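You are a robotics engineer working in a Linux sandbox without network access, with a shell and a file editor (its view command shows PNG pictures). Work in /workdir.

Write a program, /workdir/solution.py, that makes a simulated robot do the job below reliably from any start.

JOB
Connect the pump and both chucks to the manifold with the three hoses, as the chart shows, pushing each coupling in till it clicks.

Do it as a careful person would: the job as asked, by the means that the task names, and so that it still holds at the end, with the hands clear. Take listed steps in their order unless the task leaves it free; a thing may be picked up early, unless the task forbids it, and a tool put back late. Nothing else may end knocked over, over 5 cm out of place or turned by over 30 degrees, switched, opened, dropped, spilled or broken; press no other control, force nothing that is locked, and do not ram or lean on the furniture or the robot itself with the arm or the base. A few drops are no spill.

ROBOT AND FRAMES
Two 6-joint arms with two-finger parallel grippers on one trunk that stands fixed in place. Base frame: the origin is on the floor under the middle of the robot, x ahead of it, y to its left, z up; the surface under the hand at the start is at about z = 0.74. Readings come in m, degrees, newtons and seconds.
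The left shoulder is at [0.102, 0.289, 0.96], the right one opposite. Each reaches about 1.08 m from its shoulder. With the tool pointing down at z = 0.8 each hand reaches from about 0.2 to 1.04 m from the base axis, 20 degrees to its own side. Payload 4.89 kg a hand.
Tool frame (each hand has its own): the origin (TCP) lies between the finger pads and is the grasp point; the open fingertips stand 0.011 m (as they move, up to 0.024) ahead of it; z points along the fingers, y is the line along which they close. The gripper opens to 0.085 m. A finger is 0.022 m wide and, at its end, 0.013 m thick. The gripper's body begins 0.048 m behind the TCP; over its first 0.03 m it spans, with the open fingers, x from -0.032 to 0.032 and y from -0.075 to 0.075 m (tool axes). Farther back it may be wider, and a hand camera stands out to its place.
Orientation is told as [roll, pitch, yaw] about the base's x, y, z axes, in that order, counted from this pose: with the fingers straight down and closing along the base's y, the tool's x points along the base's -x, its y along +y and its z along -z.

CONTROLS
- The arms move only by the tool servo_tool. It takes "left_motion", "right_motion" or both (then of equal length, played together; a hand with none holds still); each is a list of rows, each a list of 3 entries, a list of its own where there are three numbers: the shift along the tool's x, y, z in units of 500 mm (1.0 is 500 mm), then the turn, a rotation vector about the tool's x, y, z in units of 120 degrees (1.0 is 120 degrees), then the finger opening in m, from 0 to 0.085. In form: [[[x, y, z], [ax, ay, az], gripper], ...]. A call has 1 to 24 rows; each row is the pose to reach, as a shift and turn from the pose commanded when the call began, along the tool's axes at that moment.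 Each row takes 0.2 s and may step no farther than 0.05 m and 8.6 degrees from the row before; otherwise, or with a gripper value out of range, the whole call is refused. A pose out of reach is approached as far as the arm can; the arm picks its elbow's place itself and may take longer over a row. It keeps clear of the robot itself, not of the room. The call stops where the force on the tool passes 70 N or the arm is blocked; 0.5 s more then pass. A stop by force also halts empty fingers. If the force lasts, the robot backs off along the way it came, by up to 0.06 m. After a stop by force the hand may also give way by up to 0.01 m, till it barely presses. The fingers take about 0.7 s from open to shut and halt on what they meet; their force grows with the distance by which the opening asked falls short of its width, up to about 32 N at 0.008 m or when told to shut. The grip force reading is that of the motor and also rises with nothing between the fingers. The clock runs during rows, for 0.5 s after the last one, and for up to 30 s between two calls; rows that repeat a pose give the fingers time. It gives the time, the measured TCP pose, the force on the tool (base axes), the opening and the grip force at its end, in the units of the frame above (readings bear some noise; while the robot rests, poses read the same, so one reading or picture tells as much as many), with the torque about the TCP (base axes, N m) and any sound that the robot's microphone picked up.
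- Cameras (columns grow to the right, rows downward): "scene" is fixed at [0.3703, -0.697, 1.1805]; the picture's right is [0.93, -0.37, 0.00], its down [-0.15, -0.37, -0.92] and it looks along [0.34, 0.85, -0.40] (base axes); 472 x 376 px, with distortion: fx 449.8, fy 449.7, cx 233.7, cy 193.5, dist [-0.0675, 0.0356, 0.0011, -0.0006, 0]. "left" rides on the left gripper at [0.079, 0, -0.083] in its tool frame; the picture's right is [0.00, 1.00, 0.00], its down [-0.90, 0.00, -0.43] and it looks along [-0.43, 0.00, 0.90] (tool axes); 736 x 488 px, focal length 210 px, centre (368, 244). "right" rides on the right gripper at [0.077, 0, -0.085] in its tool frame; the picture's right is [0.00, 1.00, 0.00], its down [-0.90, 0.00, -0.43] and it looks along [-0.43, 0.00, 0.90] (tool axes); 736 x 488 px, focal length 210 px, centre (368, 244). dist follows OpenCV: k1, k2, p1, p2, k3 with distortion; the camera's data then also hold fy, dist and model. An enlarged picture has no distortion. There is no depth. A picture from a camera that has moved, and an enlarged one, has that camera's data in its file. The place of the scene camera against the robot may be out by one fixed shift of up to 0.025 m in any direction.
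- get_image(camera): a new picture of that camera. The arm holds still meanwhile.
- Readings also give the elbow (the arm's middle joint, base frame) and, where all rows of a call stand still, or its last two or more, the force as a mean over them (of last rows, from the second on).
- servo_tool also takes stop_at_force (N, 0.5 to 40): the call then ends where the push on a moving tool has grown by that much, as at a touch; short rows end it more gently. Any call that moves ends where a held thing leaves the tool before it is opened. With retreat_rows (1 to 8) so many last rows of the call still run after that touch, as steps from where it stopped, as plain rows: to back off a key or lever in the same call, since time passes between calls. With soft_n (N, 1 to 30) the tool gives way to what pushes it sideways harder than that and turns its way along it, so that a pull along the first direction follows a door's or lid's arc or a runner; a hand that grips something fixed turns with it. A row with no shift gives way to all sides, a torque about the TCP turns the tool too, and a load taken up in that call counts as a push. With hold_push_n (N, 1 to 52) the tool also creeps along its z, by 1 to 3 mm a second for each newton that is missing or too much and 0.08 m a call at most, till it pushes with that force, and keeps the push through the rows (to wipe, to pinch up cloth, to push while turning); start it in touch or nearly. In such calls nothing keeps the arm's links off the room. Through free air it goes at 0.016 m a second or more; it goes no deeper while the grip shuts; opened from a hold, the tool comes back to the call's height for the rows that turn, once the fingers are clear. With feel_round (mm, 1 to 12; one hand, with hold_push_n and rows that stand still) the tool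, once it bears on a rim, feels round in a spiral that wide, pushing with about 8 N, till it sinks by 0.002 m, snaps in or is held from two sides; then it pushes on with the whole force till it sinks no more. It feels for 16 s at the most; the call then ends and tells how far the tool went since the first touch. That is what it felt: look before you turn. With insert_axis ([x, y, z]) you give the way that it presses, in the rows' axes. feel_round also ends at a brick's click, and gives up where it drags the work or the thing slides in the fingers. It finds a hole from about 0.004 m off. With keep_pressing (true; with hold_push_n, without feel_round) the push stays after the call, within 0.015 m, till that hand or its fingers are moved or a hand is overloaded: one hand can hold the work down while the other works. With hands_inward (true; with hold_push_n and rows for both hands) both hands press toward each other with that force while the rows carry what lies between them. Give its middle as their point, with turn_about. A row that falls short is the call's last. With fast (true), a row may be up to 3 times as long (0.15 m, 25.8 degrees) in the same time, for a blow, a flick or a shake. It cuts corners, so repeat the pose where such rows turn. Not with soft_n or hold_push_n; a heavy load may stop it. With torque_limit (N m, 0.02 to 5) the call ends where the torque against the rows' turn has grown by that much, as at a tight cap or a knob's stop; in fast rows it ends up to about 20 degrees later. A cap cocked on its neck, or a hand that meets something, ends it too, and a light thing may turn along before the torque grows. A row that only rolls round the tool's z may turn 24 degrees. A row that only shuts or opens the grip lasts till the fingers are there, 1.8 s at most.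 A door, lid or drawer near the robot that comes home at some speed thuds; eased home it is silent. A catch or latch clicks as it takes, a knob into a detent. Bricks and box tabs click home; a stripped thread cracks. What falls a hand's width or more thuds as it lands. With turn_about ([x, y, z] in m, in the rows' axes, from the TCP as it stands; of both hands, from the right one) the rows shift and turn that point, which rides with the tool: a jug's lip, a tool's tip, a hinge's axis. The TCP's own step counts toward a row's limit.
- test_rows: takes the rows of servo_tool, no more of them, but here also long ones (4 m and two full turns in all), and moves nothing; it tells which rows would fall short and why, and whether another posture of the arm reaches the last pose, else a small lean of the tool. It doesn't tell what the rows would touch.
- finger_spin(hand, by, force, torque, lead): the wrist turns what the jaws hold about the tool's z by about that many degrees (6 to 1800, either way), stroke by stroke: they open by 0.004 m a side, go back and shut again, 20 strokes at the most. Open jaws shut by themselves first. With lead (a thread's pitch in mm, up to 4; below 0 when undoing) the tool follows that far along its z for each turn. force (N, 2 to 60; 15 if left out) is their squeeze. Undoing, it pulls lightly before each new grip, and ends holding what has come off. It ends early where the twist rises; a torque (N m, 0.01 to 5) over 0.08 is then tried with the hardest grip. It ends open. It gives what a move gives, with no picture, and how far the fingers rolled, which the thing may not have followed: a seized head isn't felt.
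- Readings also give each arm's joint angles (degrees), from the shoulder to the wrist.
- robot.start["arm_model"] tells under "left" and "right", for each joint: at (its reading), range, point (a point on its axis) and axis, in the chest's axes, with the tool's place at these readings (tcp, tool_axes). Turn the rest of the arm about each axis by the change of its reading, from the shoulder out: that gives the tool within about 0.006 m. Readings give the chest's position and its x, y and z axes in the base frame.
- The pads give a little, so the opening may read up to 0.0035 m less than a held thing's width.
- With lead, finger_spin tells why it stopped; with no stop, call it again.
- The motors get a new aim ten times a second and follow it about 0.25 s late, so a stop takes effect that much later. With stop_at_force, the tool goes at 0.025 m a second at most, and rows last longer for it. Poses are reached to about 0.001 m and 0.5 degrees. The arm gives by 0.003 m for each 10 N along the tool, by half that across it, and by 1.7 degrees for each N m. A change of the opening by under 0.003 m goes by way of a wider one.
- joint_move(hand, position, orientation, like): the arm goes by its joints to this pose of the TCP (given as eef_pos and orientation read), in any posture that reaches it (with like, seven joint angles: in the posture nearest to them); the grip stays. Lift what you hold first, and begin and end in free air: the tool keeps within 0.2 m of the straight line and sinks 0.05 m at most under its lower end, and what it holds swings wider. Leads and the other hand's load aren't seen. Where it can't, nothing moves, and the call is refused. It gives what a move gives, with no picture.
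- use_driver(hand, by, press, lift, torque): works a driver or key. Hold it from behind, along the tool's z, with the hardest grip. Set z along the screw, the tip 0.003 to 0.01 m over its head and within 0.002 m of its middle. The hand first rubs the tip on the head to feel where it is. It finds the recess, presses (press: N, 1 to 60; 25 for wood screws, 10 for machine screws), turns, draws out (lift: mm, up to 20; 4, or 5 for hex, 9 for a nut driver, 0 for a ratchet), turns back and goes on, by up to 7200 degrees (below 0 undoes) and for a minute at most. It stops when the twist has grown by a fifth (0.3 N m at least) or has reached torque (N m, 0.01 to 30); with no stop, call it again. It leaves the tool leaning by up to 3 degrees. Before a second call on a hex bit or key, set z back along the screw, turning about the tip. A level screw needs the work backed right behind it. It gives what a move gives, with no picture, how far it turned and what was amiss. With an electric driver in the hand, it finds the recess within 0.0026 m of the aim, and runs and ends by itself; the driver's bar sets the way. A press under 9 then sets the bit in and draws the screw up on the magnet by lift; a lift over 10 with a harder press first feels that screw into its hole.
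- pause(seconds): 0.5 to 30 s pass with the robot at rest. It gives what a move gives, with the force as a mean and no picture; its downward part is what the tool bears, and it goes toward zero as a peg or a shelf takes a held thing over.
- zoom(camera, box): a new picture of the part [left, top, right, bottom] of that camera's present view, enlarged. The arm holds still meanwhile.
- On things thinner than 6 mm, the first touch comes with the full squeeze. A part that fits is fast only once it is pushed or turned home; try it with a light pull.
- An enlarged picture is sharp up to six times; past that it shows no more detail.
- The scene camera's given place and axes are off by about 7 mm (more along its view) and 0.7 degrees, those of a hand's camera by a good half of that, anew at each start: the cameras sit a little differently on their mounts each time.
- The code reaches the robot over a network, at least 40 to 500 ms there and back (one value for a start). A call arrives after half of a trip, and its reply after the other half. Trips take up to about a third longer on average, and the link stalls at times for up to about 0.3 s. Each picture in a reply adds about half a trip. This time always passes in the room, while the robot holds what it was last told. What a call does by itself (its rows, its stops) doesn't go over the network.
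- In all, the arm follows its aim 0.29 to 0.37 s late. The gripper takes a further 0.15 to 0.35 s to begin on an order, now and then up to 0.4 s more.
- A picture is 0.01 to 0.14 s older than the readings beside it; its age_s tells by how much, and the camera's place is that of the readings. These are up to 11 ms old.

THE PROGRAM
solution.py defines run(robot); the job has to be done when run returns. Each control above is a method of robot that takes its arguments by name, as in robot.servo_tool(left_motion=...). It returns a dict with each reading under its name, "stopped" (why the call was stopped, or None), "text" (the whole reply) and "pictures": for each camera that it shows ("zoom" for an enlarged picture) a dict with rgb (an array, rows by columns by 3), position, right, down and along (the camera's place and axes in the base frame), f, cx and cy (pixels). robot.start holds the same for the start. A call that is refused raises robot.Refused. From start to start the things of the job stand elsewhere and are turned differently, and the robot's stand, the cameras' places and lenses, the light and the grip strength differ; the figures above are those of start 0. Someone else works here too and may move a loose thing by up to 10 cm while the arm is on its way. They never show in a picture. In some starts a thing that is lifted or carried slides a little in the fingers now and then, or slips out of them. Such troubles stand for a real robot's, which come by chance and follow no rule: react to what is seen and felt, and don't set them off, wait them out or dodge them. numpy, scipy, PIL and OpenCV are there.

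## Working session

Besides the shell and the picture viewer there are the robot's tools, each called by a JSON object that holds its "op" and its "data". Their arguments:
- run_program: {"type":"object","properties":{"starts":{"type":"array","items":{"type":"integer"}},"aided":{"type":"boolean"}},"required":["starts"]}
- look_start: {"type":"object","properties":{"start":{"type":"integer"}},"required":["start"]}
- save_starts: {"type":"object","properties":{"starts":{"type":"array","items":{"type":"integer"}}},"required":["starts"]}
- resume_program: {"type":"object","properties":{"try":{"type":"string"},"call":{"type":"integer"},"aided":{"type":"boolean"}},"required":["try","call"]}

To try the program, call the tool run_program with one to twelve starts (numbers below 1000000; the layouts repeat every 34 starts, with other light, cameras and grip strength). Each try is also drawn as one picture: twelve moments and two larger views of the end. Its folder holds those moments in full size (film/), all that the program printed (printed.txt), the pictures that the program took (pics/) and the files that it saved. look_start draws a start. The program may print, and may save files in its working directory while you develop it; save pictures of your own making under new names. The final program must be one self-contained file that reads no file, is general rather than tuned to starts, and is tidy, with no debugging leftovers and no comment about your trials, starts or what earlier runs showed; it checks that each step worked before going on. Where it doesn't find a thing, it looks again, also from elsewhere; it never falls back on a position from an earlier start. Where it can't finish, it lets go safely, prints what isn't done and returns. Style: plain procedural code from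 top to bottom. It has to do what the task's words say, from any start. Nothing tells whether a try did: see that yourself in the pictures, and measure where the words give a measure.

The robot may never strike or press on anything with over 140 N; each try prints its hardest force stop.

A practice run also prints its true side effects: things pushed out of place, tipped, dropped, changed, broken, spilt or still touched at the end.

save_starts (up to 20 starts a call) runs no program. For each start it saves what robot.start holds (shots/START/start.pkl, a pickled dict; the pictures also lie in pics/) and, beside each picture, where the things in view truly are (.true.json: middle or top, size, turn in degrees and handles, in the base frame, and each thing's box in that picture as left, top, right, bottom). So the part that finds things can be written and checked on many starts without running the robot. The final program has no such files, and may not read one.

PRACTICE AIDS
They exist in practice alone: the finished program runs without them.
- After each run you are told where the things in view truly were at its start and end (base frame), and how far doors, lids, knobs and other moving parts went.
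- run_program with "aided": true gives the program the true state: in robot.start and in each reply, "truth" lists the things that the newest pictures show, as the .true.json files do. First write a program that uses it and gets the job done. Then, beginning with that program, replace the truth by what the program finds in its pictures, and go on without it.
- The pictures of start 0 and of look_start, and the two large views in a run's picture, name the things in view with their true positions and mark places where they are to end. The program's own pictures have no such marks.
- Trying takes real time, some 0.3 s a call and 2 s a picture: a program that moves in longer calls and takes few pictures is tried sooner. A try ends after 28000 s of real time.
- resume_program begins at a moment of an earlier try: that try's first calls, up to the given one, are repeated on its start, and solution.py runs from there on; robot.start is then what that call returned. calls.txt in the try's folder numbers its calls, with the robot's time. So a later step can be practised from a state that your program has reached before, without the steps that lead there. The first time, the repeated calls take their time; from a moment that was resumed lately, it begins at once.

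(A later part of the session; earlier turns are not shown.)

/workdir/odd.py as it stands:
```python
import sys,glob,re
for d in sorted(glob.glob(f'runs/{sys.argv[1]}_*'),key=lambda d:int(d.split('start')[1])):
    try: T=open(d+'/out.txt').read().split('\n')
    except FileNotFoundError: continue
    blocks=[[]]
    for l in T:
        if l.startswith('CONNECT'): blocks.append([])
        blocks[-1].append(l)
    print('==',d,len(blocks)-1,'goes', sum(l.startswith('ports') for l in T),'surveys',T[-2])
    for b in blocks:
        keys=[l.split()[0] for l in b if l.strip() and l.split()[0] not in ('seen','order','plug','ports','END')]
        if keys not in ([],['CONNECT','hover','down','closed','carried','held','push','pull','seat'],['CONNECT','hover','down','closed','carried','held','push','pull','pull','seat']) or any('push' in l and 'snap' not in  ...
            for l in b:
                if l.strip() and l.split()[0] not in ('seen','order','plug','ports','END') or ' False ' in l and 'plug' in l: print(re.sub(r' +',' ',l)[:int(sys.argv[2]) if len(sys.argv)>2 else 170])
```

```bash
cd /workdir; grep -H MODE runs/013_*/out.txt; python3 odd.py 013 130 | grep -v -E "^ (closed|carried|down|held|hover|pull|seat)" 
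```

```text
runs/013_start14/out.txt:MODE edge
runs/013_start5/out.txt:MODE half
runs/013_start6/out.txt:MODE relay
runs/013_start7/out.txt:MODE cover
runs/013_start9/out.txt:MODE own
== runs/013_start5 8 goes 1 surveys END t=374.1 call=229
MODE half
 plug pump False 0.58 1.00 [-0.0064 0.0007 -0.0002 -0.5858 -0.1842 0. ]
DRAW blue left [ 0.7797 0.1549 0.7489 -3.5639 0. 0. ] 12 [ 0.6389 0.1561 0.7444 20.2126 0. 0. ] to [ 0.7767 0.1159 0.7489 -3.5639 
 hose 0.0053
 plug manifold A False 0.33 0.00 [ 0.0036 0.0003 -0.0001 -0.551 0.7894 0. ]
 plug chuck B False 0.87 1.00 [-0.0053 0.0003 -0.0002 -0.6191 -0.0776 0. ]
CONNECT === GO
CONNECT pump left [ 0.8345 0.3153 0.7721 -0.5655 -0.1842 0. ] False t=148.8 call=90
 plug pump False 0.58 1.00 [-0.0068 0.0005 -0.0001 -0.1853 -1.7002 0. ]
 push 0.0009 [-2. -0.5 1. ] True snap 0.0172
CONNECT chuck B right [ 0.8357 -0.2215 0.7724 -0.5987 -0.0776 0. ] False t=176.2 call=106
 plug chuck B False 0.87 1.00 [-0.0058 0.0004 0.0002 -0.754 0.0903 0. ]
 push 0.0003 [-0.9 0.3 3.6] True snap 0.0167
CONNECT manifold PUMP left [ 0.748 0.1639 0.7489 -9.6157 0. 0. ] True t=203.4 call=123
DRAW black left [ 0.7477 0.1645 0.7489 -10.4052 0. 0. ] 2 [ 0.7059 0.1714 0.7444 -10.9115 0. 0. ] to [ 0.7152 0.1939 0.7489 -10.40
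 hose 0.0047
== runs/013_start6 7 goes 1 surveys END t=334.1 call=201
MODE relay
PLACE manifold B [ 0.8058 -0.2491 0.7486 10. 0. 0. ] True
 !!STOP t=66.7 call=39 stopped in row 9 (right hand): the held thing left the tool; the commanded pose is now the measured one
PLACE pump [ 0.8217 0.4755 0.7486 80. 0. 0. ] True
CONNECT === GO
 !!HEARD t=99.0 call=57 thud
== runs/013_start7 12 goes 1 surveys END t=665.2 call=353
MODE cover
PLACE manifold A [ 0.7814 0.2044 0.7485 10. 0. 0. ] True
CONNECT pump left [ 0.822 0.4712 0.7485 34.4488 0. 0. ] True t=108.3 call=69
 push -0.0008 [-1.3 0.7 0.1] True snap 0.0168
PLACE manifold B [ 0.8315 -0.0405 0.7485 40. 0. 0. ] True
 !!STOP t=167.1 call=105 stopped in row 5 (right hand): the held thing left the tool; the commanded pose is now the measured one
 !!HEARD t=167.1 call=105 thud
CONNECT === GO
CONNECT manifold A left [ 0.7816 0.2055 0.7485 24.7669 0. 0. ] True t=266.9 call=176
 push 0.0059 [-3.3 0.4 -0.3] True None 0.0173
 feel 0.0059 [-8.02 -0.27 -1.39] stopped in row 4 (left hand): it sank and bears again, or is held from two sides; the commanded p
 push 0.0061 [-3.7 1. -0.5] True None 0.0169
 feel 0.0062 [-7.86 0.66 -0.22] None None 0.0169
 push 0.0062 [-2.3 0.8 0.2] True None 0.0169
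 feel 0.0065 [-7.73 -0.05 -0.34] None None 0.0169
 plug manifold A False 0.68 1.00 [-0.0074 0.0006 -0. -3.687 -0.0582 0. ]
CONNECT manifold A left [ 0.869 0.1501 0.7722 -3.6978 -0.0582 0. ] False t=364.7 call=221
 plug manifold A False 0.68 1.00 [-0.0065 0.0005 -0.0002 -1.3246 6.2618 0. ]
 push 0.0043 [-3.8 -0.4 3.3] True None 0.017
 feel 0.0045 [-10.08 -0.2 2.14] stopped in row 4 (left hand): it sank and bears again, or is held from two sides; the commanded po
 push 0.0050 [-3.6 -1.2 1.3] True None 0.0168
 feel 0.0055 [-7.85 0.81 0.43] None None 0.0168
 push 0.0049 [-3.6 -0.8 -1.1] True None 0.0168
 feel 0.0051 [-7.84 0.03 -0.08] None None 0.0168
 LAY [0.7794 0.1406 0.7485 0.3907 0. 0. ]
CONNECT manifold A left [ 0.7883 0.1491 0.7485 13.6298 0. 0. ] True t=468.0 call=259
DRAW blue left [ 0.7886 0.1484 0.7485 13.3409 0. 0. ] 3 [ 0.7371 0.1362 0.744 11.2459 0. 0. ] to [ 0.7316 0.1094 0.7485 13.3409 0.
 hose 0.0053
CONNECT manifold A left [ 0.7483 0.1437 0.7485 33.7797 0. 0. ] True t=491.3 call=273
 push 0.0045 [-2.8 -2.4 0.6] True None 0.0173
 feel 0.0047 [-7.9 -0.21 0.38] None None 0.0169
 push 0.0043 [-2.7 0.8 -0.4] True None 0.0169
 feel 0.0030 [-9.91 -0.03 -0.06] stopped in row 4 (left hand): it sank and bears again, or is held from two sides; the commanded p
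 push 0.0043 [-4. 0.7 -0.8] True None 0.0169
 feel 0.0049 [-7.99 -0.24 0.56] None None 0.0169
 LAY [0.7989 0.2224 0.7485 0.6375 0. 0. ]
 !!HEARD t=605.8 call=315 thud
CONNECT manifold A left [ 0.8602 0.1885 0.7485 16.0185 0. 0. ] True t=605.8 call=317
DRAW blue left [ 0.8598 0.1874 0.7485 14.3929 0. 0. ] 2 [ 0.8193 0.176 0.744 12.5907 0. 0. ] to [ 0.8208 0.2204 0.7485 14.3929 0. 
 hose 0.0053
== runs/013_start9 8 goes 1 surveys END t=325.8 call=202
MODE own
PLACE pump [ 0.8018 0.1388 0.7491 -20. 0. 0. ] True
CONNECT manifold PUMP left [ 0.6835 0.1 0.7491 -39.6095 0. 0. ] True t=70.8 call=43
 push -0.0005 [-1.2 0.7 -0.4] True snap 0.0168
PLACE chuck A [0.8418 0.0789 0.7491 0. 0. 0. ] True
CONNECT manifold A left [ 0.8055 0.1397 0.7491 -25.1806 0. 0. ] True t=129.5 call=78
DRAW blue left [ 0.8055 0.1407 0.7491 -24.9107 0. 0. ] 2 [ 0.7669 0.1573 0.7446 -23.3386 0. 0. ] to [ 0.7935 0.1827 0.7491 -24.910
 hose 0.0046
CONNECT === GO
== runs/013_start14 8 goes 1 surveys END t=403.7 call=241
MODE edge
CONNECT manifold B right [ 0.6612 -0.2401 0.7483 -28.7702 0. 0. ] True t=47.4 call=29
 push 0.0006 [-0.7 -0.4 -0.3] True snap 0.0167
PLACE chuck B [ 0.4359 -0.1875 0.7483 -135. 0. 0. ] True
CONNECT manifold PUMP left [ 0.7292 0.0872 0.7483 19.5635 0. 0. ] True t=112.1 call=65
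 push -0.0005 [-0.4 0.6 0.4] True snap 0.0169
PLACE pump [ 0.5511 0.3126 0.7483 140. 0. 0. ] True
CONNECT === GO
CONNECT chuck A right [ 0.7572 -0.1748 0.7483 -1.5008 0. 0. ] True t=246.5 call=148
 push -0.0003 [-1.1 -0.5 0.2] True snap 0.0171
DRAW red left [ 0.3713 -0.1139 0.7438 -160.1397 0. 0. ] 2 [ 0.5343 -0.0561 0.7438 -167.5931 0. 0. ] to [ 0.5663 -0.1529 0.7483 -16
 hose 0.0047
DRAW red right [ 0.3764 0.0479 0.7438 173.8015 0. 0. ] 2 [ 0.5285 0.0316 0.7438 179.6162 0. 0. ] to [ 0.5624 0.0449 0.7483 173.801
 hose 0.0048
 !!HEARD t=342.5 call=206 thud
CONNECT chuck B right [ 0.5789 -0.2774 0.7483 -154.1111 0. 0. ] True t=342.5 call=208
DRAW red right [ 0.5789 -0.2774 0.7483 -154.1111 0. 0. ] 2 [ 0.6167 -0.2583 0.7438 -152.942 0. 0. ] to [ 0.6119 -0.2673 0.7483 -15
 hose 0.0049
```

```bash
cd /workdir && ls && wc -l src/*.py && cat build.sh && cat src/a_head.py src/b_cam.py src/c_ports.py
```

```text
__pycache__
build.sh
dev.py
devrun.py
exp1.py
exp2.py
exp3.py
exp4.py
exp5.py
geo.py
lib0.py
odd.py
pics
runs
seat.py
sheet.py
shots
show.py
solution.py
src
start0
t1.py
t10.py
t11.py
t2.py
t3.py
t4.py
t5.py
t6.py
t7.py
t8.py
t9.py
v
   39 src/a_head.py
   58 src/b_cam.py
  108 src/c_ports.py
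  187 src/d_coupling.py
  127 src/m_move.py
   49 src/n_survey.py
  172 src/o_plan.py
  263 src/p_work.py
   64 src/y_run.py
 1067 total
#!/bin/bash
cd /workdir; cat src/[a-y]_*.py "$@" > solution.py; python3 -m py_compile solution.py
"""Connects the pump and both chucks to the manifold with the three hoses.

The chart joins the two ports that are ringed in a hose's colour: black from the pump to the
manifold's PUMP port, blue from A to chuck A, red from B to chuck B.
"""
import itertools
from types import SimpleNamespace

import cv2
import numpy as np
from scipy import ndimage
from scipy.optimize import least_squares
from scipy.spatial import cKDTree
from scipy.spatial.transform import Rotation

HANDS = ("left", "right")
COLOURS = ("black", "blue", "red")
# For each hose colour, the names of its port on the manifold and of its port on another device.
CHART = {"black": ("manifold PUMP", "pump"), "blue": ("manifold A", "chuck A"), "red": ("manifold B", "chuck B")}
UP = np.array([0.0, 0.0, 1.0])
FINGERS_DOWN = np.diag([-1.0, 1.0, -1.0])

# Sizes of the things, in metres.
TABLE_Z = 0.74
PORT_HEIGHT, LYING_HEIGHT = 0.032, 0.0085
HOLE_RADIUS, RING_INNER, RING_OUTER = 0.0044, 0.0078, 0.0117
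BODY_HALF, BODY_ROUNDING = np.array([0.0148, 0.0083, 0.0083]), 0.0028
NIPPLE_TIP, SEATED, HOSE_START = 0.028, 0.015, 0.023  # from the middle of a coupling's body
HOSE_RADIUS, HOSE_LENGTH = 0.003, 0.42
# The half width, depth and height of each device, under the name of the port in the middle of its face.
DEVICES = {"pump": (0.049, 0.110, 0.079), "manifold A": (0.079, 0.056, 0.060),
           "chuck A": (0.044, 0.099, 0.059), "chuck B": (0.044, 0.099, 0.059)}

# A coupling is held with the fingers leaning towards its nipple and its middle this far past the TCP.
GRIP_TILT, GRIP_DEPTH, GRIP_OPENING = 10.0, 0.0195, 0.028
USUAL_GRIP = SimpleNamespace(offset=np.array([0.0, 0.0, GRIP_DEPTH]), tilt=GRIP_TILT)
# The half-open fingers' outer corners in the tool frame, from the tips upwards.
FINGER_EDGE = np.array([[0.012, 0.030, 0.024], [0.013, 0.032, -0.010], [0.015, 0.052, -0.028], [0.020, 0.064, -0.055]])
WIDE_BOX = (158, 2, 578, 280)


# ---------------------------------------------------------------- geometry and cameras

def heading(yaw):
    return np.array([np.cos(np.radians(yaw)), np.sin(np.radians(yaw)), 0.0])


def yaw_of(direction):
    return float(np.degrees(np.arctan2(direction[1], direction[0])))


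def wrap(angle):
    return (angle + 180.0) % 360.0 - 180.0


def tool_axes(yaw, tilt):
    """The tool's axes with the fingers leaning by tilt towards the heading yaw."""
    return Rotation.from_euler("xyz", [0.0, -tilt, yaw], degrees=True).as_matrix() @ FINGERS_DOWN


def tilt_of(axes):
    return float(np.degrees(np.arctan2(-axes[2, 0], -axes[2, 2])))


def make_view(picture, mount=np.zeros(6)):
    """A picture with its camera's pose, corrected by the mount's shift and turn (camera axes)."""
    axes = np.column_stack([picture["right"], picture["down"], picture["along"]])
    return SimpleNamespace(rgb=picture["rgb"], picture=picture, f=picture["f"],
                           centre=np.array([picture["cx"], picture["cy"]]) - 0.5,
                           position=np.asarray(picture["position"]) + axes @ mount[:3],
                           axes=axes @ Rotation.from_rotvec(mount[3:]).as_matrix())


def project(view, points):
    local = (np.asarray(points) - view.position) @ view.axes
    return view.centre + view.f * local[..., :2] / np.maximum(local[..., 2:], 1e-4)


def on_plane(view, pixels, point, normal):
    """Where the rays through these pixels meet a plane."""
    flat = (np.asarray(pixels, float) - view.centre) / view.f
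    rays = np.concatenate([flat, np.ones(flat.shape[:-1] + (1,))], -1) @ view.axes.T
    return view.position + rays * (((point - view.position) @ normal) / (rays @ normal))[..., None]


def sample(view, points, image=None):
    """The picture's values at a grid of points in space, and which of them it shows."""
    image = view.rgb if image is None else image
    pixels = project(view, points).astype(np.float32)
    limit = np.array(image.shape[1::-1]) - 1
    values = cv2.remap(image.astype(np.float32), pixels[..., 0], pixels[..., 1], cv2.INTER_LINEAR,
                       borderMode=cv2.BORDER_REPLICATE)
    return values, ((pixels >= 0) & (pixels <= limit)).all(-1)


def grid(origin, across, down, columns, rows):
    return origin + np.asarray(columns)[None, :, None] * across + np.asarray(rows)[:, None, None] * down


# ---------------------------------------------------------------- seeing the ports

def ring_template(step):
    span = np.arange(-round(0.0145 / step), round(0.0145 / step) + 1) * step
    radius = np.hypot(*np.meshgrid(span, span))
    dark = (radius < HOLE_RADIUS) | ((radius > RING_INNER) & (radius < RING_OUTER))
    template = cv2.GaussianBlur(1.0 - dark.astype(np.float32), (0, 0), 0.001 / step)
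    return template - cv2.GaussianBlur(template, (0, 0), 0.004 / step)


def ring_match(view, points, step):
    """How much the picture looks like a port at each point of a grid on an upright plane."""
    rgb, shown = sample(view, points)
    shade = np.log(rgb.min(-1) + 8.0)
    shade -= cv2.GaussianBlur(shade, (0, 0), 0.004 / step)
    template = ring_template(step)
    half = len(template) // 2
    score = np.zeros(shade.shape, np.float32)
    score[half:-half, half:-half] = cv2.matchTemplate(shade, template, cv2.TM_CCOEFF_NORMED)
    return score * (ndimage.minimum_filter(shown, 2 * half - 1) > 0)


def fit_ring(view, guess, inward, reach):
    """The middle and colour of the port near guess, on the upright plane through it, or None."""
    side = np.cross(UP, inward)
    span = np.arange(-(reach + 0.016), reach + 0.016, 0.0005)
    points = grid(guess, side, UP, span, span)
    score = ring_match(view, points, 0.0005)
    if score.max() < 0.45:
        return None
    middle = points[np.unravel_index(score.argmax(), score.shape)]
    radii = np.arange(0.002, 0.0140, 0.00025)
    turns = np.linspace(0, 2 * np.pi, 72, endpoint=False)
    spokes = np.cos(turns)[:, None] * side + np.sin(turns)[:, None] * UP
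    waves = np.column_stack([np.cos(turns), np.sin(turns), np.cos(2 * turns), np.sin(2 * turns)])
    for _ in range(6):
        rgb, _ = sample(view, middle + radii[None, :, None] * spokes[:, None, :])
        shade = np.log(rgb.mean(-1) + 20.0)
        shade -= shade.mean(1, keepdims=True)
        profile = np.median(shade, 0)
        slope = np.gradient(profile, radii)
        shifts = -((shade - profile) @ slope) / (slope @ slope)
        weights = np.ones(len(turns))
        for _ in range(4):
            terms = np.linalg.lstsq(waves * weights[:, None], shifts * weights, rcond=None)[0]
            weights = 1.0 / np.sqrt(1.0 + ((shifts - waves @ terms) / 0.00015) ** 2)
        middle = middle + terms[0] * side + terms[1] * UP
    if np.percentile(np.abs(shifts - waves @ terms), 85) > 0.0003:
        return None
    band = np.median(rgb[:, (radii > 0.009) & (radii < 0.0105)], (0, 1)) + 8.0
    gap = np.median(rgb[:, (radii > 0.0055) & (radii < 0.0068)], (0, 1)) + 8.0
    tint = np.log(band / gap)
    colour = "red" if tint[0] - tint[1] > 0.3 else "blue" if tint[2] - tint[0] > 0.45 else "black"
    return SimpleNamespace(middle=middle, colour=colour, picture=view.picture, pixel=project(view, middle))


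def find_rings(view):
    """All ports that a picture shows on faces turned towards the robot."""
    ahead, side = heading(0), heading(90)
    level = (TABLE_Z + PORT_HEIGHT) * UP
    peaks = []
    for x in np.arange(view.position[0] + 0.1, view.position[0] + 0.5, 0.012):
        points = grid(level + x * ahead, side, UP, view.position[1] + np.arange(-0.45, 0.45, 0.001),
                      np.arange(-0.022, 0.0225, 0.001))
        score = ring_match(view, points, 0.001)
        best = (score > 0.5) & (score == ndimage.maximum_filter(score, 15))
        peaks += zip(score[best], points[best])
    rings = []
    for _, point in sorted(peaks, key=lambda peak: -peak[0]):
        point = on_plane(view, project(view, point), level, UP)
        if all(np.linalg.norm(point - ring.middle) > 0.025 for ring in rings):
            ring = fit_ring(view, point, ahead, 0.003)
            if ring is not None:
                rings.append(ring)
    return rings


def adjust(job, sightings):
    """Solves for the ports' places and both cameras' mounts from all (arm, ring) sightings."""
    groups = []
    for arm, ring in sightings:
        for group in groups:
            if group[0][1].colour == ring.colour and np.linalg.norm(group[0][1].middle - ring.middle) < 0.07:
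                group.append((arm, ring))
                break
        else:
            groups.append([(arm, ring)])
    groups = [group for group in groups if len(group) >= 3]
    if not groups:
        return []
    guesses = np.array([np.median([ring.middle for _, ring in group], 0) for group in groups])

    def misfit(unknowns):
        mounts, places = dict(zip(HANDS, unknowns[:12].reshape(2, 6))), unknowns[12:].reshape(-1, 3)
        pixels = [(project(make_view(ring.picture, mounts[arm.hand]), place) - ring.pixel) / 0.3
                  for group, place in zip(groups, places) for arm, ring in group]
        return np.concatenate(pixels + [unknowns[:12] / 0.012, (places - guesses).ravel() / 0.05])

    unknowns = np.concatenate([job.arms[hand].mount for hand in HANDS] + [guesses.ravel()])
    for loss in ("soft_l1", "cauchy"):
        unknowns = least_squares(misfit, unknowns, loss=loss, x_scale=0.001, max_nfev=40).x
    for hand, mount in zip(HANDS, unknowns[:12].reshape(2, 6)):
        job.arms[hand].mount = mount
    ports = [SimpleNamespace(middle=place, colour=group[0][1].colour)
             for group, place in zip(groups, unknowns[12:].reshape(-1, 3))]
    return sorted(ports, key=lambda port: -port.middle[1])
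```

```bash
cd /workdir && cat src/d_coupling.py src/m_move.py src/n_survey.py
```

```text
# ---------------------------------------------------------------- seeing the hoses and couplings

def ramp(value, low, high):
    return np.clip((value - low) / (high - low), 0.0, 1.0)


def add_colour_maps(view):
    """Gives the view a map from 0 to 1 for each hose colour, judged against the table's wood."""
    rgb = cv2.GaussianBlur(view.rgb.astype(np.float32), (0, 0), 0.6) + 10.0
    red, green, blue = np.moveaxis(rgb, -1, 0)
    woody = (red > 1.2 * blue) & (red < 1.3 * green) & (green < 1.1 * red) & (green > 60)
    wood = np.percentile(rgb[woody], 65, axis=0) if woody.sum() > 500 else np.array([200.0, 185.0, 135.0])
    red, green, blue = np.moveaxis(rgb / wood.astype(np.float32), -1, 0)
    redness, blueness = (red - green) / (red + green), (blue - red) / (blue + red)
    view.maps = {"red": ramp(redness, 0.06, 0.40), "blue": ramp(blueness, 0.20, 0.56)}
    plain = 1.0 - cv2.dilate(ramp(view.maps["red"] + view.maps["blue"], 0.3, 0.7), np.ones((3, 3), np.uint8))
    grey = ramp(np.maximum(red, green), 0.85, 0.5) * ramp(blueness, 0.0, 0.08) * plain
    view.maps["black"] = cv2.morphologyEx(grey, cv2.MORPH_OPEN, np.ones((3, 3), np.uint8))
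    view.dark = ramp(np.maximum(red, green), 0.55, 0.30) * plain
    view.wood = (np.abs(redness) < 0.06) & (blueness > -0.2) & (blueness < 0.06) & (green > 0.4)
    return view


def box_corners(origin, ahead, along, across, up):
    """The corners of an upright box, given by its spans ahead, to the left and upwards."""
    return origin + np.array(list(itertools.product(along, across, up))) @ [ahead, np.cross(UP, ahead), UP]


def device_boxes(job):
    """The devices and their mounting tabs."""
    boxes = []
    for port in job.ports:
        if port.name in DEVICES:
            half, depth, height = DEVICES[port.name]
            foot, tabs = port.middle - PORT_HEIGHT * UP, half + 0.025
            boxes.append(box_corners(foot, job.inward, (-0.001, depth), (-half - 0.002, half + 0.002), (0.0, height)))
            boxes.append(box_corners(foot, job.inward, (depth / 2 - 0.016, depth), (-tabs, tabs), (0.0, 0.006)))
    return boxes


def coupling_box(pose, margin):
    half = BODY_HALF + margin
    return box_corners(pose[:3], heading(pose[3]), (-HOSE_START, half[0]), (-half[1], half[1]), (-half[2], half[2]))


def without(view, boxes, keep=None):
    """A copy of the view whose colour maps are cleared where it shows these boxes."""
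    keep = np.ones(view.rgb.shape[:2], np.float32) if keep is None else keep
    for corners in boxes:
        if ((corners - view.position) @ view.axes[:, 2]).min() > 0.02:
            cv2.fillConvexPoly(keep, cv2.convexHull(np.round(project(view, corners)).astype(np.int32)), 0.0)
    maps = {colour: view.maps[colour] * keep for colour in COLOURS}
    return SimpleNamespace(**{**vars(view), "maps": {**maps, "table": keep}})


def table_only(job, view):
    """A copy of the view whose colour maps are cleared off the table and on the devices and fingers."""
    keep = np.zeros(view.rgb.shape[:2], np.float32)
    width = int(0.012 * view.f / (view.position[2] - job.table)) | 1
    wood = cv2.morphologyEx(view.wood.astype(np.uint8), cv2.MORPH_OPEN, np.ones((5, 5), np.uint8))
    patches, count = ndimage.label(cv2.dilate(wood, np.ones((width, width), np.uint8)))
    if count:
        largest = patches == 1 + np.bincount(patches.ravel())[1:].argmax()
        cv2.fillConvexPoly(keep, cv2.convexHull(cv2.findNonZero(wood * largest)), 1.0)
    return without(view, device_boxes(job) + [view.fingers], keep)


def coupling_axes(poses):
    """A coupling's pose is its body's middle, then yaw, nose-up pitch and roll in degrees."""
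    angles = np.asarray(poses)[..., [5, 4, 3]] * [1.0, -1.0, 1.0]
    return Rotation.from_euler("xyz", angles, degrees=True).as_matrix()


def outline(eyes):
    """The outline of a coupling's colour as seen from each eye: points, outward normals, weights."""
    core = BODY_HALF - BODY_ROUNDING
    corners = np.array(list(itertools.product((-1.0, 1.0), repeat=3)))
    points, normals, weights = [], [], []
    for axis, count in enumerate((7, 4, 4)):
        signs = np.repeat(corners[corners[:, axis] > 0], count, 0)
        places = signs * core
        places[:, axis] = np.tile((np.arange(count) + 0.5) / count * 2 - 1, 4) * core[axis]
        signs[:, axis] = 0.0
        rays = places - eyes[:, None]
        across = np.cross(rays / np.linalg.norm(rays, axis=-1, keepdims=True), np.eye(3)[axis])
        length = np.linalg.norm(across, axis=-1) + 1e-9
        agrees = across * signs
        normal = np.abs(across) * signs / length[..., None]
        points.append(places + BODY_ROUNDING * normal)
        normals.append(normal)
        weights.append(length * 2 * core[axis] / count * ((agrees.min(-1) >= 0) | (agrees.max(-1) <= 0)))
    rays = corners * core - eyes[:, None]
    first = np.cross(rays, [0.01, 1.0, 0.0])
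    second = np.cross(rays, first)
    first, second = (way / np.linalg.norm(way, axis=-1, keepdims=True) for way in (first, second))
    for turn in (np.arange(12) + 0.5) * np.pi / 6:
        normal = np.cos(turn) * first + np.sin(turn) * second
        points.append(corners * core + BODY_ROUNDING * normal)
        normals.append(normal)
        weights.append(BODY_ROUNDING * np.pi / 3 * ((normal * corners).min(-1) >= 0))
    points, normals, weights = (np.concatenate(part, 1) for part in (points, normals, weights))
    rays = points - eyes[:, None]
    rays /= np.linalg.norm(rays, axis=-1, keepdims=True)
    weights *= np.linalg.norm(np.cross(rays, np.array([-0.019, 0.0, 0.0]) - points), axis=-1) > 0.0065
    turns = np.arctan2(eyes[:, 2], eyes[:, 1])[:, None] + np.array([-0.5, 0.0, 0.5])
    rim = np.stack([np.full_like(turns, -HOSE_START), HOSE_RADIUS * np.cos(turns), HOSE_RADIUS * np.sin(turns)], -1)
    rays = rim - eyes[:, None]
    forward = np.cross(rays, np.cross([1.0, 0.0, 0.0], rays))
    forward /= np.linalg.norm(forward, axis=-1, keepdims=True)
    return (np.concatenate([points, rim], 1), np.concatenate([normals, forward], 1),
            np.concatenate([weights, np.full(turns.shape, 0.004)], 1))


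def outline_score(view, colour, poses, band):
    """For each pose, the share of the outline that has the colour inside it and not outside."""
    axes = coupling_axes(poses)
    points, normals, weights = outline(np.einsum("nij,ni->nj", axes, view.position - poses[:, :3]))
    turned = axes.transpose(0, 2, 1)
    inner, outer = (sample(view, poses[:, None, :3] + (points + sign * band * normals) @ turned, view.maps[colour])[0]
                    for sign in (-1.0, 1.0))
    return (inner * (1.0 - outer) * weights).sum(1) / weights.sum(1)


def fit_coupling(views, colour, guess, spread, bands, count=300):
    """The pose about guess, within some spread, whose outline suits the views best, and its score."""
    random = np.random.default_rng(0)
    spread = np.asarray(spread, float)
    best, factor = np.array(guess, float), np.diag(spread)
    for band in bands:
        poses = best + random.standard_normal((count, 6)) @ factor
        poses[0] = best
        scores = np.mean([outline_score(view, colour, poses, band) for view in views], 0)
        merit = scores - 0.004 * (((poses - guess) / (spread + 1e-9)) ** 2).sum(1)
        order = np.argsort(-merit)
        best, score = poses[order[0]], scores[order[0]]
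        leading = poses[order[:count // 12]] - best
        scatter = 0.7 * leading.T @ leading / len(leading) + 0.15 * factor.T @ factor
        free = spread > 0
        factor[np.ix_(free, free)] = np.linalg.cholesky(scatter[np.ix_(free, free)]).T
    return best, float(score)


def hose_behind(view, colour, pose):
    """How plainly a hose of that colour leaves the coupling's rear end."""
    axes = coupling_axes(pose)
    points = grid(pose[:3], axes[:, 1], -axes[:, 0], np.arange(-0.006, 0.0061, 0.001), np.arange(0.025, 0.05, 0.002))
    return float(sample(view, points, view.maps[colour])[0].max(1).mean())


def right_way_round(view, colour, pose):
    """The pose or its reverse, whichever has the hose at its rear and the bright ferrule in between."""
    ways = np.array([pose, pose + [0, 0, 0, 180, 0, 0]])
    merit = outline_score(view, colour, ways, 0.0015) + [0.3 * hose_behind(view, colour, way) for way in ways]
    return ways[merit.argmax()]


def find_couplings(job, view, colour):
    """The loose couplings of one colour in a view from above, as (pose, score), the best first."""
    step, level = 0.0015, job.table + LYING_HEIGHT
    points = grid(np.append(job.row[:2], level + 0.003), np.cross(UP, job.inward), job.inward,
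                  np.arange(-0.75, 0.75, step), np.arange(-0.42, 0.1, step))
    values, shown = sample(view, points, view.maps[colour])
    disc = cv2.getStructuringElement(cv2.MORPH_ELLIPSE, (11, 11)).astype(np.float32)
    filled = cv2.filter2D(values * shown, -1, disc / disc.sum())
    standing_out = filled - cv2.blur(values, (31, 31))
    peaks = (filled > 0.55) & (standing_out > 0.3) & (standing_out == ndimage.maximum_filter(standing_out, 17))
    found = []
    for point in points[peaks][np.argsort(-standing_out[peaks])[:6]]:
        starts = np.array([[point[0], point[1], level, yaw, 0.0, 0.0] for yaw in range(-90, 90, 10)])
        start = starts[outline_score(view, colour, starts, 0.004).argmax()]
        pose, _ = fit_coupling([view], colour, start, (0.004, 0.004, 0, 25, 0, 0), (0.004, 0.003, 0.002, 0.002), 150)
        pose = right_way_round(view, colour, pose)
        pose, score = fit_coupling([view], colour, pose, (0.002, 0.002, 0, 6, 0, 0), (0.002, 0.0015, 0.0015), 120)
        pose[3] = wrap(pose[3])
        if score > 0.3:
            found.append((pose, score + 0.3 * hose_behind(view, colour, pose)))
    return sorted(found, key=lambda item: -item[1])


def in_the_way(job, view, pose):
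    """For each colour, how far (0 to 1) such a hose lies where the fingers come down beside a coupling."""
    view = without(view, [coupling_box(pose, 0.002)])
    ahead, across = heading(pose[3]), np.r_[-0.029:-0.0105:0.001, 0.011:0.0295:0.001]
    points = grid(pose[:3] - 0.003 * UP, np.cross(UP, ahead), ahead, across, np.arange(-0.014, 0.0141, 0.001))
    return {colour: float(ramp((sample(view, points, view.maps[colour])[0] > 0.6).sum(), 10, 50)) for colour in COLOURS}


# ---------------------------------------------------------------- moving and looking

def read(job, reply):
    """Keeps the readings of a reply."""
    for hand, arm in job.arms.items():
        turn = Rotation.from_euler("xyz", reply[hand + "_orientation"], degrees=True)
        arm.position, arm.axes = np.array(reply[hand + "_eef_pos"]), turn.as_matrix() @ FINGERS_DOWN
        arm.force = np.array(reply.get(hand + "_mean force", reply[hand + "_contact_force"]))
        arm.width = reply[hand + "_gripper_width"]
    return reply


def rows_through(arm, poses, step, least=1):
    """Rows that lead the tool from its last aim through these (position, axes) poses."""
    rows = [arm.aim]
    for position, axes in poses:
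        start, start_axes = rows[-1]
        spin = Rotation.from_matrix(start_axes.T @ axes).as_rotvec()
        count = int(np.ceil(max(least, np.linalg.norm(position - start) / step, np.linalg.norm(spin) / 0.13)))
        rows += [(start + part * (position - start), start_axes @ Rotation.from_rotvec(part * spin).as_matrix())
                 for part in np.arange(1, count + 1) / count]
    return rows[1:]


def as_motion(arm, rows):
    start, start_axes = arm.aim
    return [[(start_axes.T @ (position - start) / 0.5).tolist(),
             (Rotation.from_matrix(start_axes.T @ axes).as_rotvec(degrees=True) / 120.0).tolist(), arm.opening]
            for position, axes in rows]


def rows_for_call(arm, rows):
    """How many of these rows one call can take."""
    return len(list(itertools.takewhile(lambda row: max(map(np.linalg.norm, row[:2])) < 0.9, as_motion(arm, rows[:24]))))


def play(job, paths, **options):
    """Plays the rows of one or both hands, given under their names; returns the last reply."""
    arms = [job.arms[hand] for hand in paths]
    while True:
        count = min(rows_for_call(arm, paths[arm.hand]) for arm in arms)
        motions = {arm.hand + "_motion": as_motion(arm, paths[arm.hand][:count]) for arm in arms}
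        reply = read(job, job.robot.servo_tool(**motions, **options))
        cut_short = reply["stopped"] or "hold_push_n" in options
        for arm in arms:
            arm.aim = (arm.position, arm.axes) if cut_short else paths[arm.hand][count - 1]
            if np.linalg.norm(arm.position - arm.aim[0]) > 0.02: say('ASTRAY', arm.hand, arm.position, arm.aim[0], reply['text'][-400:])  #D
        paths = {hand: rows[count:] for hand, rows in paths.items()}
        if cut_short or not any(paths.values()):
            return reply


def move(job, arm, *poses, step=0.045, rest=0, **options):
    """Moves one hand through the poses, and rests there for so many rows."""
    rows = rows_through(arm, poses, step)
    return play(job, {arm.hand: rows + rows[-1:] * rest}, **options)


def move_both(job, goals):
    """Moves both hands at once, each straight to the pose given under its name."""
    count = max(len(rows_through(arm, [goals[hand]], 0.045)) for hand, arm in job.arms.items())
    paths = {hand: rows_through(arm, [goals[hand]], 0.045, count) for hand, arm in job.arms.items()}
    return play(job, {hand: rows + rows[-1:] for hand, rows in paths.items()})


def settle(job, arm, pose, within=0.0008, **options):
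    """Moves a hand to a pose and corrects it by the readings; True if it got there."""
    for _ in range(4):
        if move(job, arm, pose, **options)["stopped"]:
            return False
        arm.aim = (arm.position, arm.axes)
        if np.linalg.norm(arm.position - pose[0]) < within:
            break
    return np.linalg.norm(arm.position - pose[0]) < 0.005


def set_fingers(job, arm, opening):
    arm.opening = opening
    move(job, arm, arm.aim, rest=2)


def rise(job, arm, height):
    """Takes a hand straight up until it is at least that far over the table."""
    if arm.position[2] < job.table + height - 0.005:
        move(job, arm, (np.append(arm.aim[0][:2], job.table + height), arm.aim[1]))


def parked(job, arm):
    return np.array([0.6, 0.47 * arm.side, job.table + 0.3]), tool_axes(0, 10)


def look(job, arm, box):
    """An enlarged picture from a hand's camera."""
    view = make_view(job.robot.zoom(camera=arm.hand, box=[int(edge) for edge in box])["pictures"]["zoom"], arm.mount)
    view.fingers = arm.position + np.array(list(itertools.product((-0.014, 0.014), (-0.062, 0.062), (-0.02, 0.026)))) @ arm.axes.T
    return view


def look_at(job, arm, point, span):
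    """An enlarged picture about a point, span metres from top to bottom, with its colour maps."""
    turned = {name: arm.axes @ way for name, way in arm.lens.items()}
    whole = make_view({**arm.picture, **turned, "position": arm.position + turned["position"]}, arm.mount)
    size = np.array(whole.rgb.shape[1::-1])
    half = size / 2 * np.clip(span * whole.f / np.linalg.norm(point - whole.position) / size[1], 1 / 6, 1)
    middle = np.clip(project(whole, point), half, size - half)
    return add_colour_maps(look(job, arm, np.concatenate([middle - half, middle + half])))


def pose_to_see(arm, target, yaw, tilt, distance, below=10.0):
    """The tool's pose from which its camera sees target that many degrees clear of the fingertips."""
    slant = np.radians(tilt + 25.5 - below)
    axes = tool_axes(yaw, tilt)
    return target - distance * (np.sin(slant) * heading(yaw) - np.cos(slant) * UP) - axes @ arm.lens["position"], axes


def begin(robot):
    """What the program knows of the robot and the job."""
    job = SimpleNamespace(robot=robot, table=TABLE_Z, ports=[], arms={hand: SimpleNamespace(hand=hand) for hand in HANDS})
    read(job, robot.start)
    for arm, side in zip(job.arms.values(), (1.0, -1.0)):
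        arm.side, arm.aim, arm.opening, arm.mount = side, (arm.position, arm.axes), 0.085, np.zeros(6)
        arm.picture, arm.shoulder = robot.start["pictures"][arm.hand], np.array([0.06, 0.42 * side])
        arm.lens = {name: arm.axes.T @ arm.picture[name] for name in ("right", "down", "along")}
        arm.lens["position"] = arm.axes.T @ (arm.picture["position"] - arm.position)
    return job


# ---------------------------------------------------------------- finding the ports

def park(job):
    """Takes both hands up and out to their own sides."""
    for arm in job.arms.values():
        rise(job, arm, 0.15)
    move_both(job, {hand: parked(job, arm) for hand, arm in job.arms.items()})


def see_rings(job, arm, pose):
    move(job, arm, pose, rest=1)
    return [(arm, ring) for ring in find_rings(look(job, arm, WIDE_BOX))]


def name_ports(ports):
    """Names the ports after the chart; False unless they are the six that it shows."""
    for port in ports:
        on_manifold = sum(np.linalg.norm(port.middle - other.middle) < 0.08 for other in ports) > 1
        port.name = CHART[port.colour][0 if on_manifold else 1]
        port.latched, port.plug, port.tries, port.misses = False, None, 0, 0
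    return sorted(port.name for port in ports) == sorted(itertools.chain(*CHART.values()))


def survey(job):
    """Looks at the ports from several sides with each hand; True once all six are known."""
    sightings = []
    park(job)
    for back, outward, swing in ((0.0, 0.0, 32.0), (0.06, 0.12, 24.0), (-0.06, -0.1, 38.0)):
        for arm in job.arms.values():
            stand = np.array([0.68 - back, 0.08 + (0.2 + outward) * arm.side, TABLE_Z + 0.21])
            first = see_rings(job, arm, (stand, tool_axes(0, 35)))
            sightings += first
            if first:
                outermost = max((ring.middle for _, ring in first), key=lambda middle: middle[1] * arm.side)
                target = outermost - 0.13 * arm.side * heading(90)
                for yaw, tilt, distance in ((0, 12, 0.24), (swing, 35, 0.25), (0, 52, 0.22), (-swing, 35, 0.25)):
                    sightings += see_rings(job, arm, pose_to_see(arm, target, yaw, tilt, distance))
            park(job)
        ports = adjust(job, sightings)
        say('ports', [(p.colour, p.middle) for p in ports], [a.mount for a in job.arms.values()])  #D
        if name_ports(ports):
            job.ports, job.row = ports, np.mean([port.middle for port in ports], 0)
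            job.table = job.row[2] - PORT_HEIGHT
            job.yaw = yaw_of(ports[0].middle - ports[-1].middle) - 90
            job.inward = heading(job.yaw)
            return True
    return False
```

```bash
cd /workdir && cat src/o_plan.py src/y_run.py
```

```text
# ---------------------------------------------------------------- seeing how things lie

def at_port(job, port, gap=0.0):
    """The pose of a coupling in line with a port, that far out of its seat."""
    return np.concatenate([port.middle - (SEATED + gap) * job.inward, [job.yaw, 0.0, 0.0]])


def gap_to_seat(job, port, pose):
    return (at_port(job, port) - pose)[:3] @ job.inward


def plug_boxes(job):
    return [coupling_box(port.plug, 0.002) for port in job.ports if port.plug is not None]


def scan(job, shift):
    """Takes a view of the table from above with each hand."""
    for arm in job.arms.values():
        rise(job, arm, 0.12)
    middle = np.append(job.row[:2], job.table + 0.32) - 0.09 * job.inward + shift
    move_both(job, {hand: (middle + 0.2 * arm.side * heading(90), tool_axes(0, 0)) for hand, arm in job.arms.items()})
    job.views = [add_colour_maps(look(job, arm, WIDE_BOX)) for arm in job.arms.values()]
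    job.tables = [table_only(job, view) for view in job.views]
    for view in job.views: keep('scan', view)  #D


def nearest_view(views, point):
    return min(views, key=lambda view: np.linalg.norm(view.position - point))


def scanned(job, name, points):
    """One map of the last scan at a grid of points, each from the camera nearer to it."""
    left, right = (np.multiply(*sample(view, points, view.maps[name])) for view in job.tables)
    return np.where(points[..., 1] > np.mean([view.position[1] for view in job.tables]), left, right)


def follow_hose(job, colour, pose):
    """Places 0.01 m apart along the hose that leaves a coupling, as poses that head towards it."""
    view = nearest_view(job.tables, pose[:3])
    point = on_plane(view, project(view, pose[:3] - HOSE_START * heading(pose[3])), (job.table + 0.004) * UP, UP)
    yaw, turns, course, unseen = pose[3], np.arange(-24, 25, 3), [], 0
    while len(course) < HOSE_LENGTH / 0.01 and unseen < 5:
        course.append(np.concatenate([point, [yaw, 0.0, 0.0]]))
        ways = np.array([heading(yaw + turn) for turn in turns])
        filled = scanned(job, colour, point - np.arange(0.004, 0.021, 0.002)[:, None] * ways[:, None]).mean(1)
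        unseen = 0 if filled.max() > 0.25 else unseen + 1
        if not unseen:
            weights = np.maximum(filled - 0.004 * np.abs(turns) - 0.7 * filled.max(), 0.0) + 1e-6
            yaw += np.average(turns, weights=weights)
        point = point - 0.01 * heading(yaw)
    return np.array(course[:len(course) - unseen + 1])


def plug_in_port(job, view, port, least):
    """The pose of the coupling that a view shows in a port with at least that score, or None."""
    view = SimpleNamespace(**{**vars(view), "maps": {**view.maps, "black": view.dark}})
    fits = [fit_coupling([view], port.colour, at_port(job, port, gap), (0.003, 0.001, 0.0005, 3, pitch, 0),
                         (0.003, 0.002, 0.0015, 0.001, 0.001), 150) for gap, pitch in ((0.001, 1), (0.008, 8))]
    pose, score = max(fits, key=lambda fit: fit[1])
    say('  plug', port.name, port.latched, '%.2f %.2f' % (score, hose_behind(view, port.colour, pose)), pose - at_port(job, port))  #D
    return pose if score > least and hose_behind(view, port.colour, pose) > 0.4 else None


def couplings_on_table(job, colour, count):
    """The poses of at most that many loose couplings of a colour in the last scan, from left to right."""
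    seen = [item for view in job.tables for item in find_couplings(job, without(view, plug_boxes(job)), colour)]
    say('  seen', colour, [(p[[0, 1, 3]].round(3), round(s, 2)) for p, s in seen])  #D
    poses = []
    for pose, score in sorted(seen, key=lambda item: -item[1]):
        if score > 0.5 and all(np.linalg.norm((pose - other)[:2]) > 0.025 for other in poses):
            poses.append(pose)
    return sorted(poses[:count], key=lambda pose: -pose[1])


def loose_ends(job):
    """The couplings that still have to be pushed in, each with its port and what lies in its way."""
    ends = [SimpleNamespace(pose=port.plug, port=port) for port in job.ports if port.plug is not None and not port.latched]
    for colour in COLOURS:
        free = [port for port in job.ports if port.colour == colour and port.plug is None]
        poses = couplings_on_table(job, colour, len(free)) if free else []
        if len(poses) == 1 and follow_hose(job, colour, poses[0])[-1, 3] < poses[0][3]:
            free.reverse()
        ends += [SimpleNamespace(pose=pose, port=port) for pose, port in zip(poses, free)]
    for end in ends:
        end.hindered = in_the_way(job, nearest_view(job.tables, end.pose[:3]), end.pose)
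    return ends


# ---------------------------------------------------------------- choosing what to do next

def hose_course(first, second):
    """Roughly how a hose would lie between couplings at these two poses, from nipple to nipple."""
    part = np.linspace(0.0, 1.0, 50)[:, None]
    ways = [heading(pose[3]) for pose in (first, second)]
    ends = [pose[:3] - HOSE_START * way for pose, way in zip((first, second), ways)]
    for bulge in np.arange(0.02, 0.4, 0.01):
        points = ((1 - part) ** 2 * ((1 + 2 * part) * ends[0] - 3 * part * bulge * ways[0])
                  + part ** 2 * ((3 - 2 * part) * ends[1] - 3 * (1 - part) * bulge * ways[1]))
        if np.linalg.norm(np.diff(points, axis=0), axis=1).sum() > HOSE_LENGTH:
            break
    return np.vstack([first[:3] + 0.01 * ways[0], points, second[:3] + 0.01 * ways[1]])[:, :2]


def next_end(job, ends):
    """The first of the order in which the fewest couplings get covered by hoses before their turn."""
    cover = {}
    for colour in COLOURS:
        ports = [port for port in job.ports if port.colour == colour]
        own = [index for index, end in enumerate(ends) if end.port.colour == colour]
        cover[colour, ()] = [end.hindered[colour] for end in ends]
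        for moved in [part for count in (1, 2) for part in itertools.combinations(own, count)]:
            lying = {ends[index].port.name: ends[index].pose for index in own if index not in moved}
            ports.sort(key=lambda port: port.name in lying)
            course = hose_course(*(lying.get(port.name, at_port(job, port)) for port in ports))
            gaps = [np.linalg.norm((course[:30] if end.port.colour == colour else course) - end.pose[:2], axis=1).min()
                    for end in ends]
            cover[colour, moved] = 0.7 * ramp(np.array(gaps), 0.075, 0.025)

    def cost(order):
        total = 0.0
        for place, index in enumerate(order):
            for colour in COLOURS:
                moved = tuple(sorted(other for other in order[:place] if ends[other].port.colour == colour))
                total += cover[colour, moved][index] * 0.9 ** place
            total += 0.02 * (place > 0 and ends[order[place - 1]].port.colour != ends[index].port.colour)
        first = ends[order[0]].port
        begun = any(port.latched for port in job.ports if port.colour == first.colour)
        return total + 0.2 * max(0, first.tries - 2) - 0.03 * begun - 1.0 * (first.plug is not None)

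    order = min(itertools.permutations(range(len(ends))), key=cost)
    say('  order', [ends[i].port.name for i in order], '%.2f' % cost(order), [(e.port.name, {k: round(v, 1) for k, v in e.hindered.items() if v}) for e in ends if max(e.hindered.values())])  #D
    return ends[order[0]]


def spare_reach(arm, pose):
    """How much farther an arm could stretch while it holds a coupling at this pose."""
    wrist = pose[:2] - 0.045 * heading(pose[3])[:2]
    return 0.92 - np.linalg.norm(wrist - arm.shoulder)


def best_arm(job, *poses):
    """The arm that reaches the first pose, and the others as well as may be."""
    able = [arm for arm in job.arms.values() if spare_reach(arm, poses[0]) > 0]
    return max(able or job.arms.values(), key=lambda arm: min(spare_reach(arm, pose) for pose in poses))


def fingers_fit(job, position, axes):
    """Whether the half-open fingers are clear of the devices with the tool at this pose."""
    points = np.array([edge * [x, y, 1] for edge in FINGER_EDGE for x in (-1, 1) for y in np.linspace(-1, 1, 5)])
    level = np.column_stack([job.inward, np.cross(UP, job.inward), UP])
    points = (position + points @ axes.T) @ level
    return not any(((points > (box @ level).min(0)) & (points < (box @ level).max(0))).all(1).any()
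                   for box in device_boxes(job))


def free_spot(job, colour, pose, course=(), sideways=1.0):
    """A place on the table near a pose, clear of the devices, the table's edge and the other hoses."""
    points = grid(np.append(pose[:2], job.table + 0.004), heading(90), heading(0), *[np.arange(-0.3, 0.3, 0.003)] * 2)
    taken = scanned(job, "table", points) < 0.5
    own = (np.abs((points - pose[:3]) @ coupling_axes(pose))[..., :2] < [0.036, 0.014]).all(-1) & (len(course) > 0)
    for other in COLOURS:
        if other != colour:
            taken |= (scanned(job, other, points) > 0.7) & ~own
    things = np.vstack([points[taken][:, :2], np.reshape(course, (-1, 6))[16:, :2]])
    spots = points[::3, ::3].reshape(-1, 3)
    room = cKDTree(things).query(spots[:, :2], distance_upper_bound=0.1)[0] if len(things) else 0.1
    ahead, aside = (spots - pose[:3]) @ heading(pose[3]), (spots - pose[:3]) @ heading(pose[3] + 90)
    cost = np.hypot(np.where(ahead > 0, 2 * sideways, 1.0) * ahead, sideways * aside) + 12.0 * np.maximum(0.0, 0.052 - room)
    cost += 5.0 * np.maximum(0.0, (spots - job.row) @ job.inward + 0.065)
    return np.concatenate([spots[cost.argmin(), :2], [job.table + LYING_HEIGHT, pose[3], 0.0, 0.0]])


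# ---------------------------------------------------------------- the job

def check_plugs(job):
    """Makes sure by eye that every coupling is seated; a doubtful one gets a closer look."""
    for port in job.ports:
        port.plug = plug_in_port(job, nearest_view(job.views, port.middle), port, 0.3)
        if port.plug is None or gap_to_seat(job, port, port.plug) > 0.004:
            for arm in job.arms.values():
                rise(job, arm, 0.15)
            arm = best_arm(job, at_port(job, port))
            reach_over(job, arm, holding_pose(USUAL_GRIP, at_port(job, port), 0.11))
            look_at_port(job, arm, port)
            port.latched = port.plug is not None and gap_to_seat(job, port, port.plug) < 0.005


def fetch_lost_end(job):
    """Follows a hose from its plugged end as far as it shows, and draws the rest into view."""
    for port, other in itertools.permutations(job.ports, 2):
        if port.colour == other.colour and port.plug is None and other.plug is not None:
            course = follow_hose(job, port.colour, other.plug)[::-1]
            course[:, 3] += wrap(course[0, 3] + 180) - course[0, 3]
            pose = course[0].copy()
            pose[:3] += (HOSE_START + np.clip(HOSE_LENGTH - 0.01 * len(course), 0.0, 0.15)) * heading(pose[3])
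            if draw_out(job, port.colour, pose, course):
                return


def connect_all(job):
    """Works until every port shows its latched coupling, or there is nothing more to try."""
    shifts = np.array([[0, 0, 0], [-0.06, 0.1, -0.03], [0.02, -0.1, -0.03]])
    fruitless = 0
    for _ in range(45):
        scan(job, shifts[fruitless % len(shifts)])
        if all(port.latched for port in job.ports):
            check_plugs(job)
            if all(port.latched for port in job.ports):
                return
            continue
        ends = loose_ends(job)
        fruitless = 0 if ends else fruitless + 1
        if ends:
            connect(job, next_end(job, ends))
        elif fruitless > 3 * len(shifts):
            return
        elif fruitless % len(shifts) == 0:
            fetch_lost_end(job)
        if sum(port.tries for port in job.ports) > 16: return  #D


def run(robot):
    job = begin(robot)
    try:
        if survey(job):
            connect_all(job)
    except robot.Refused as refusal:
        print("A call was refused:", refusal)
        for arm in job.arms.values():
            set_fingers(job, arm, max(arm.opening, GRIP_OPENING))
    park(job)
    done = [port.name for port in job.ports if port.latched]
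    missing = [name for name in itertools.chain(*CHART.values()) if name not in done]
    print("Not connected: " + ", ".join(missing) if missing else "All three hoses are connected.")
```

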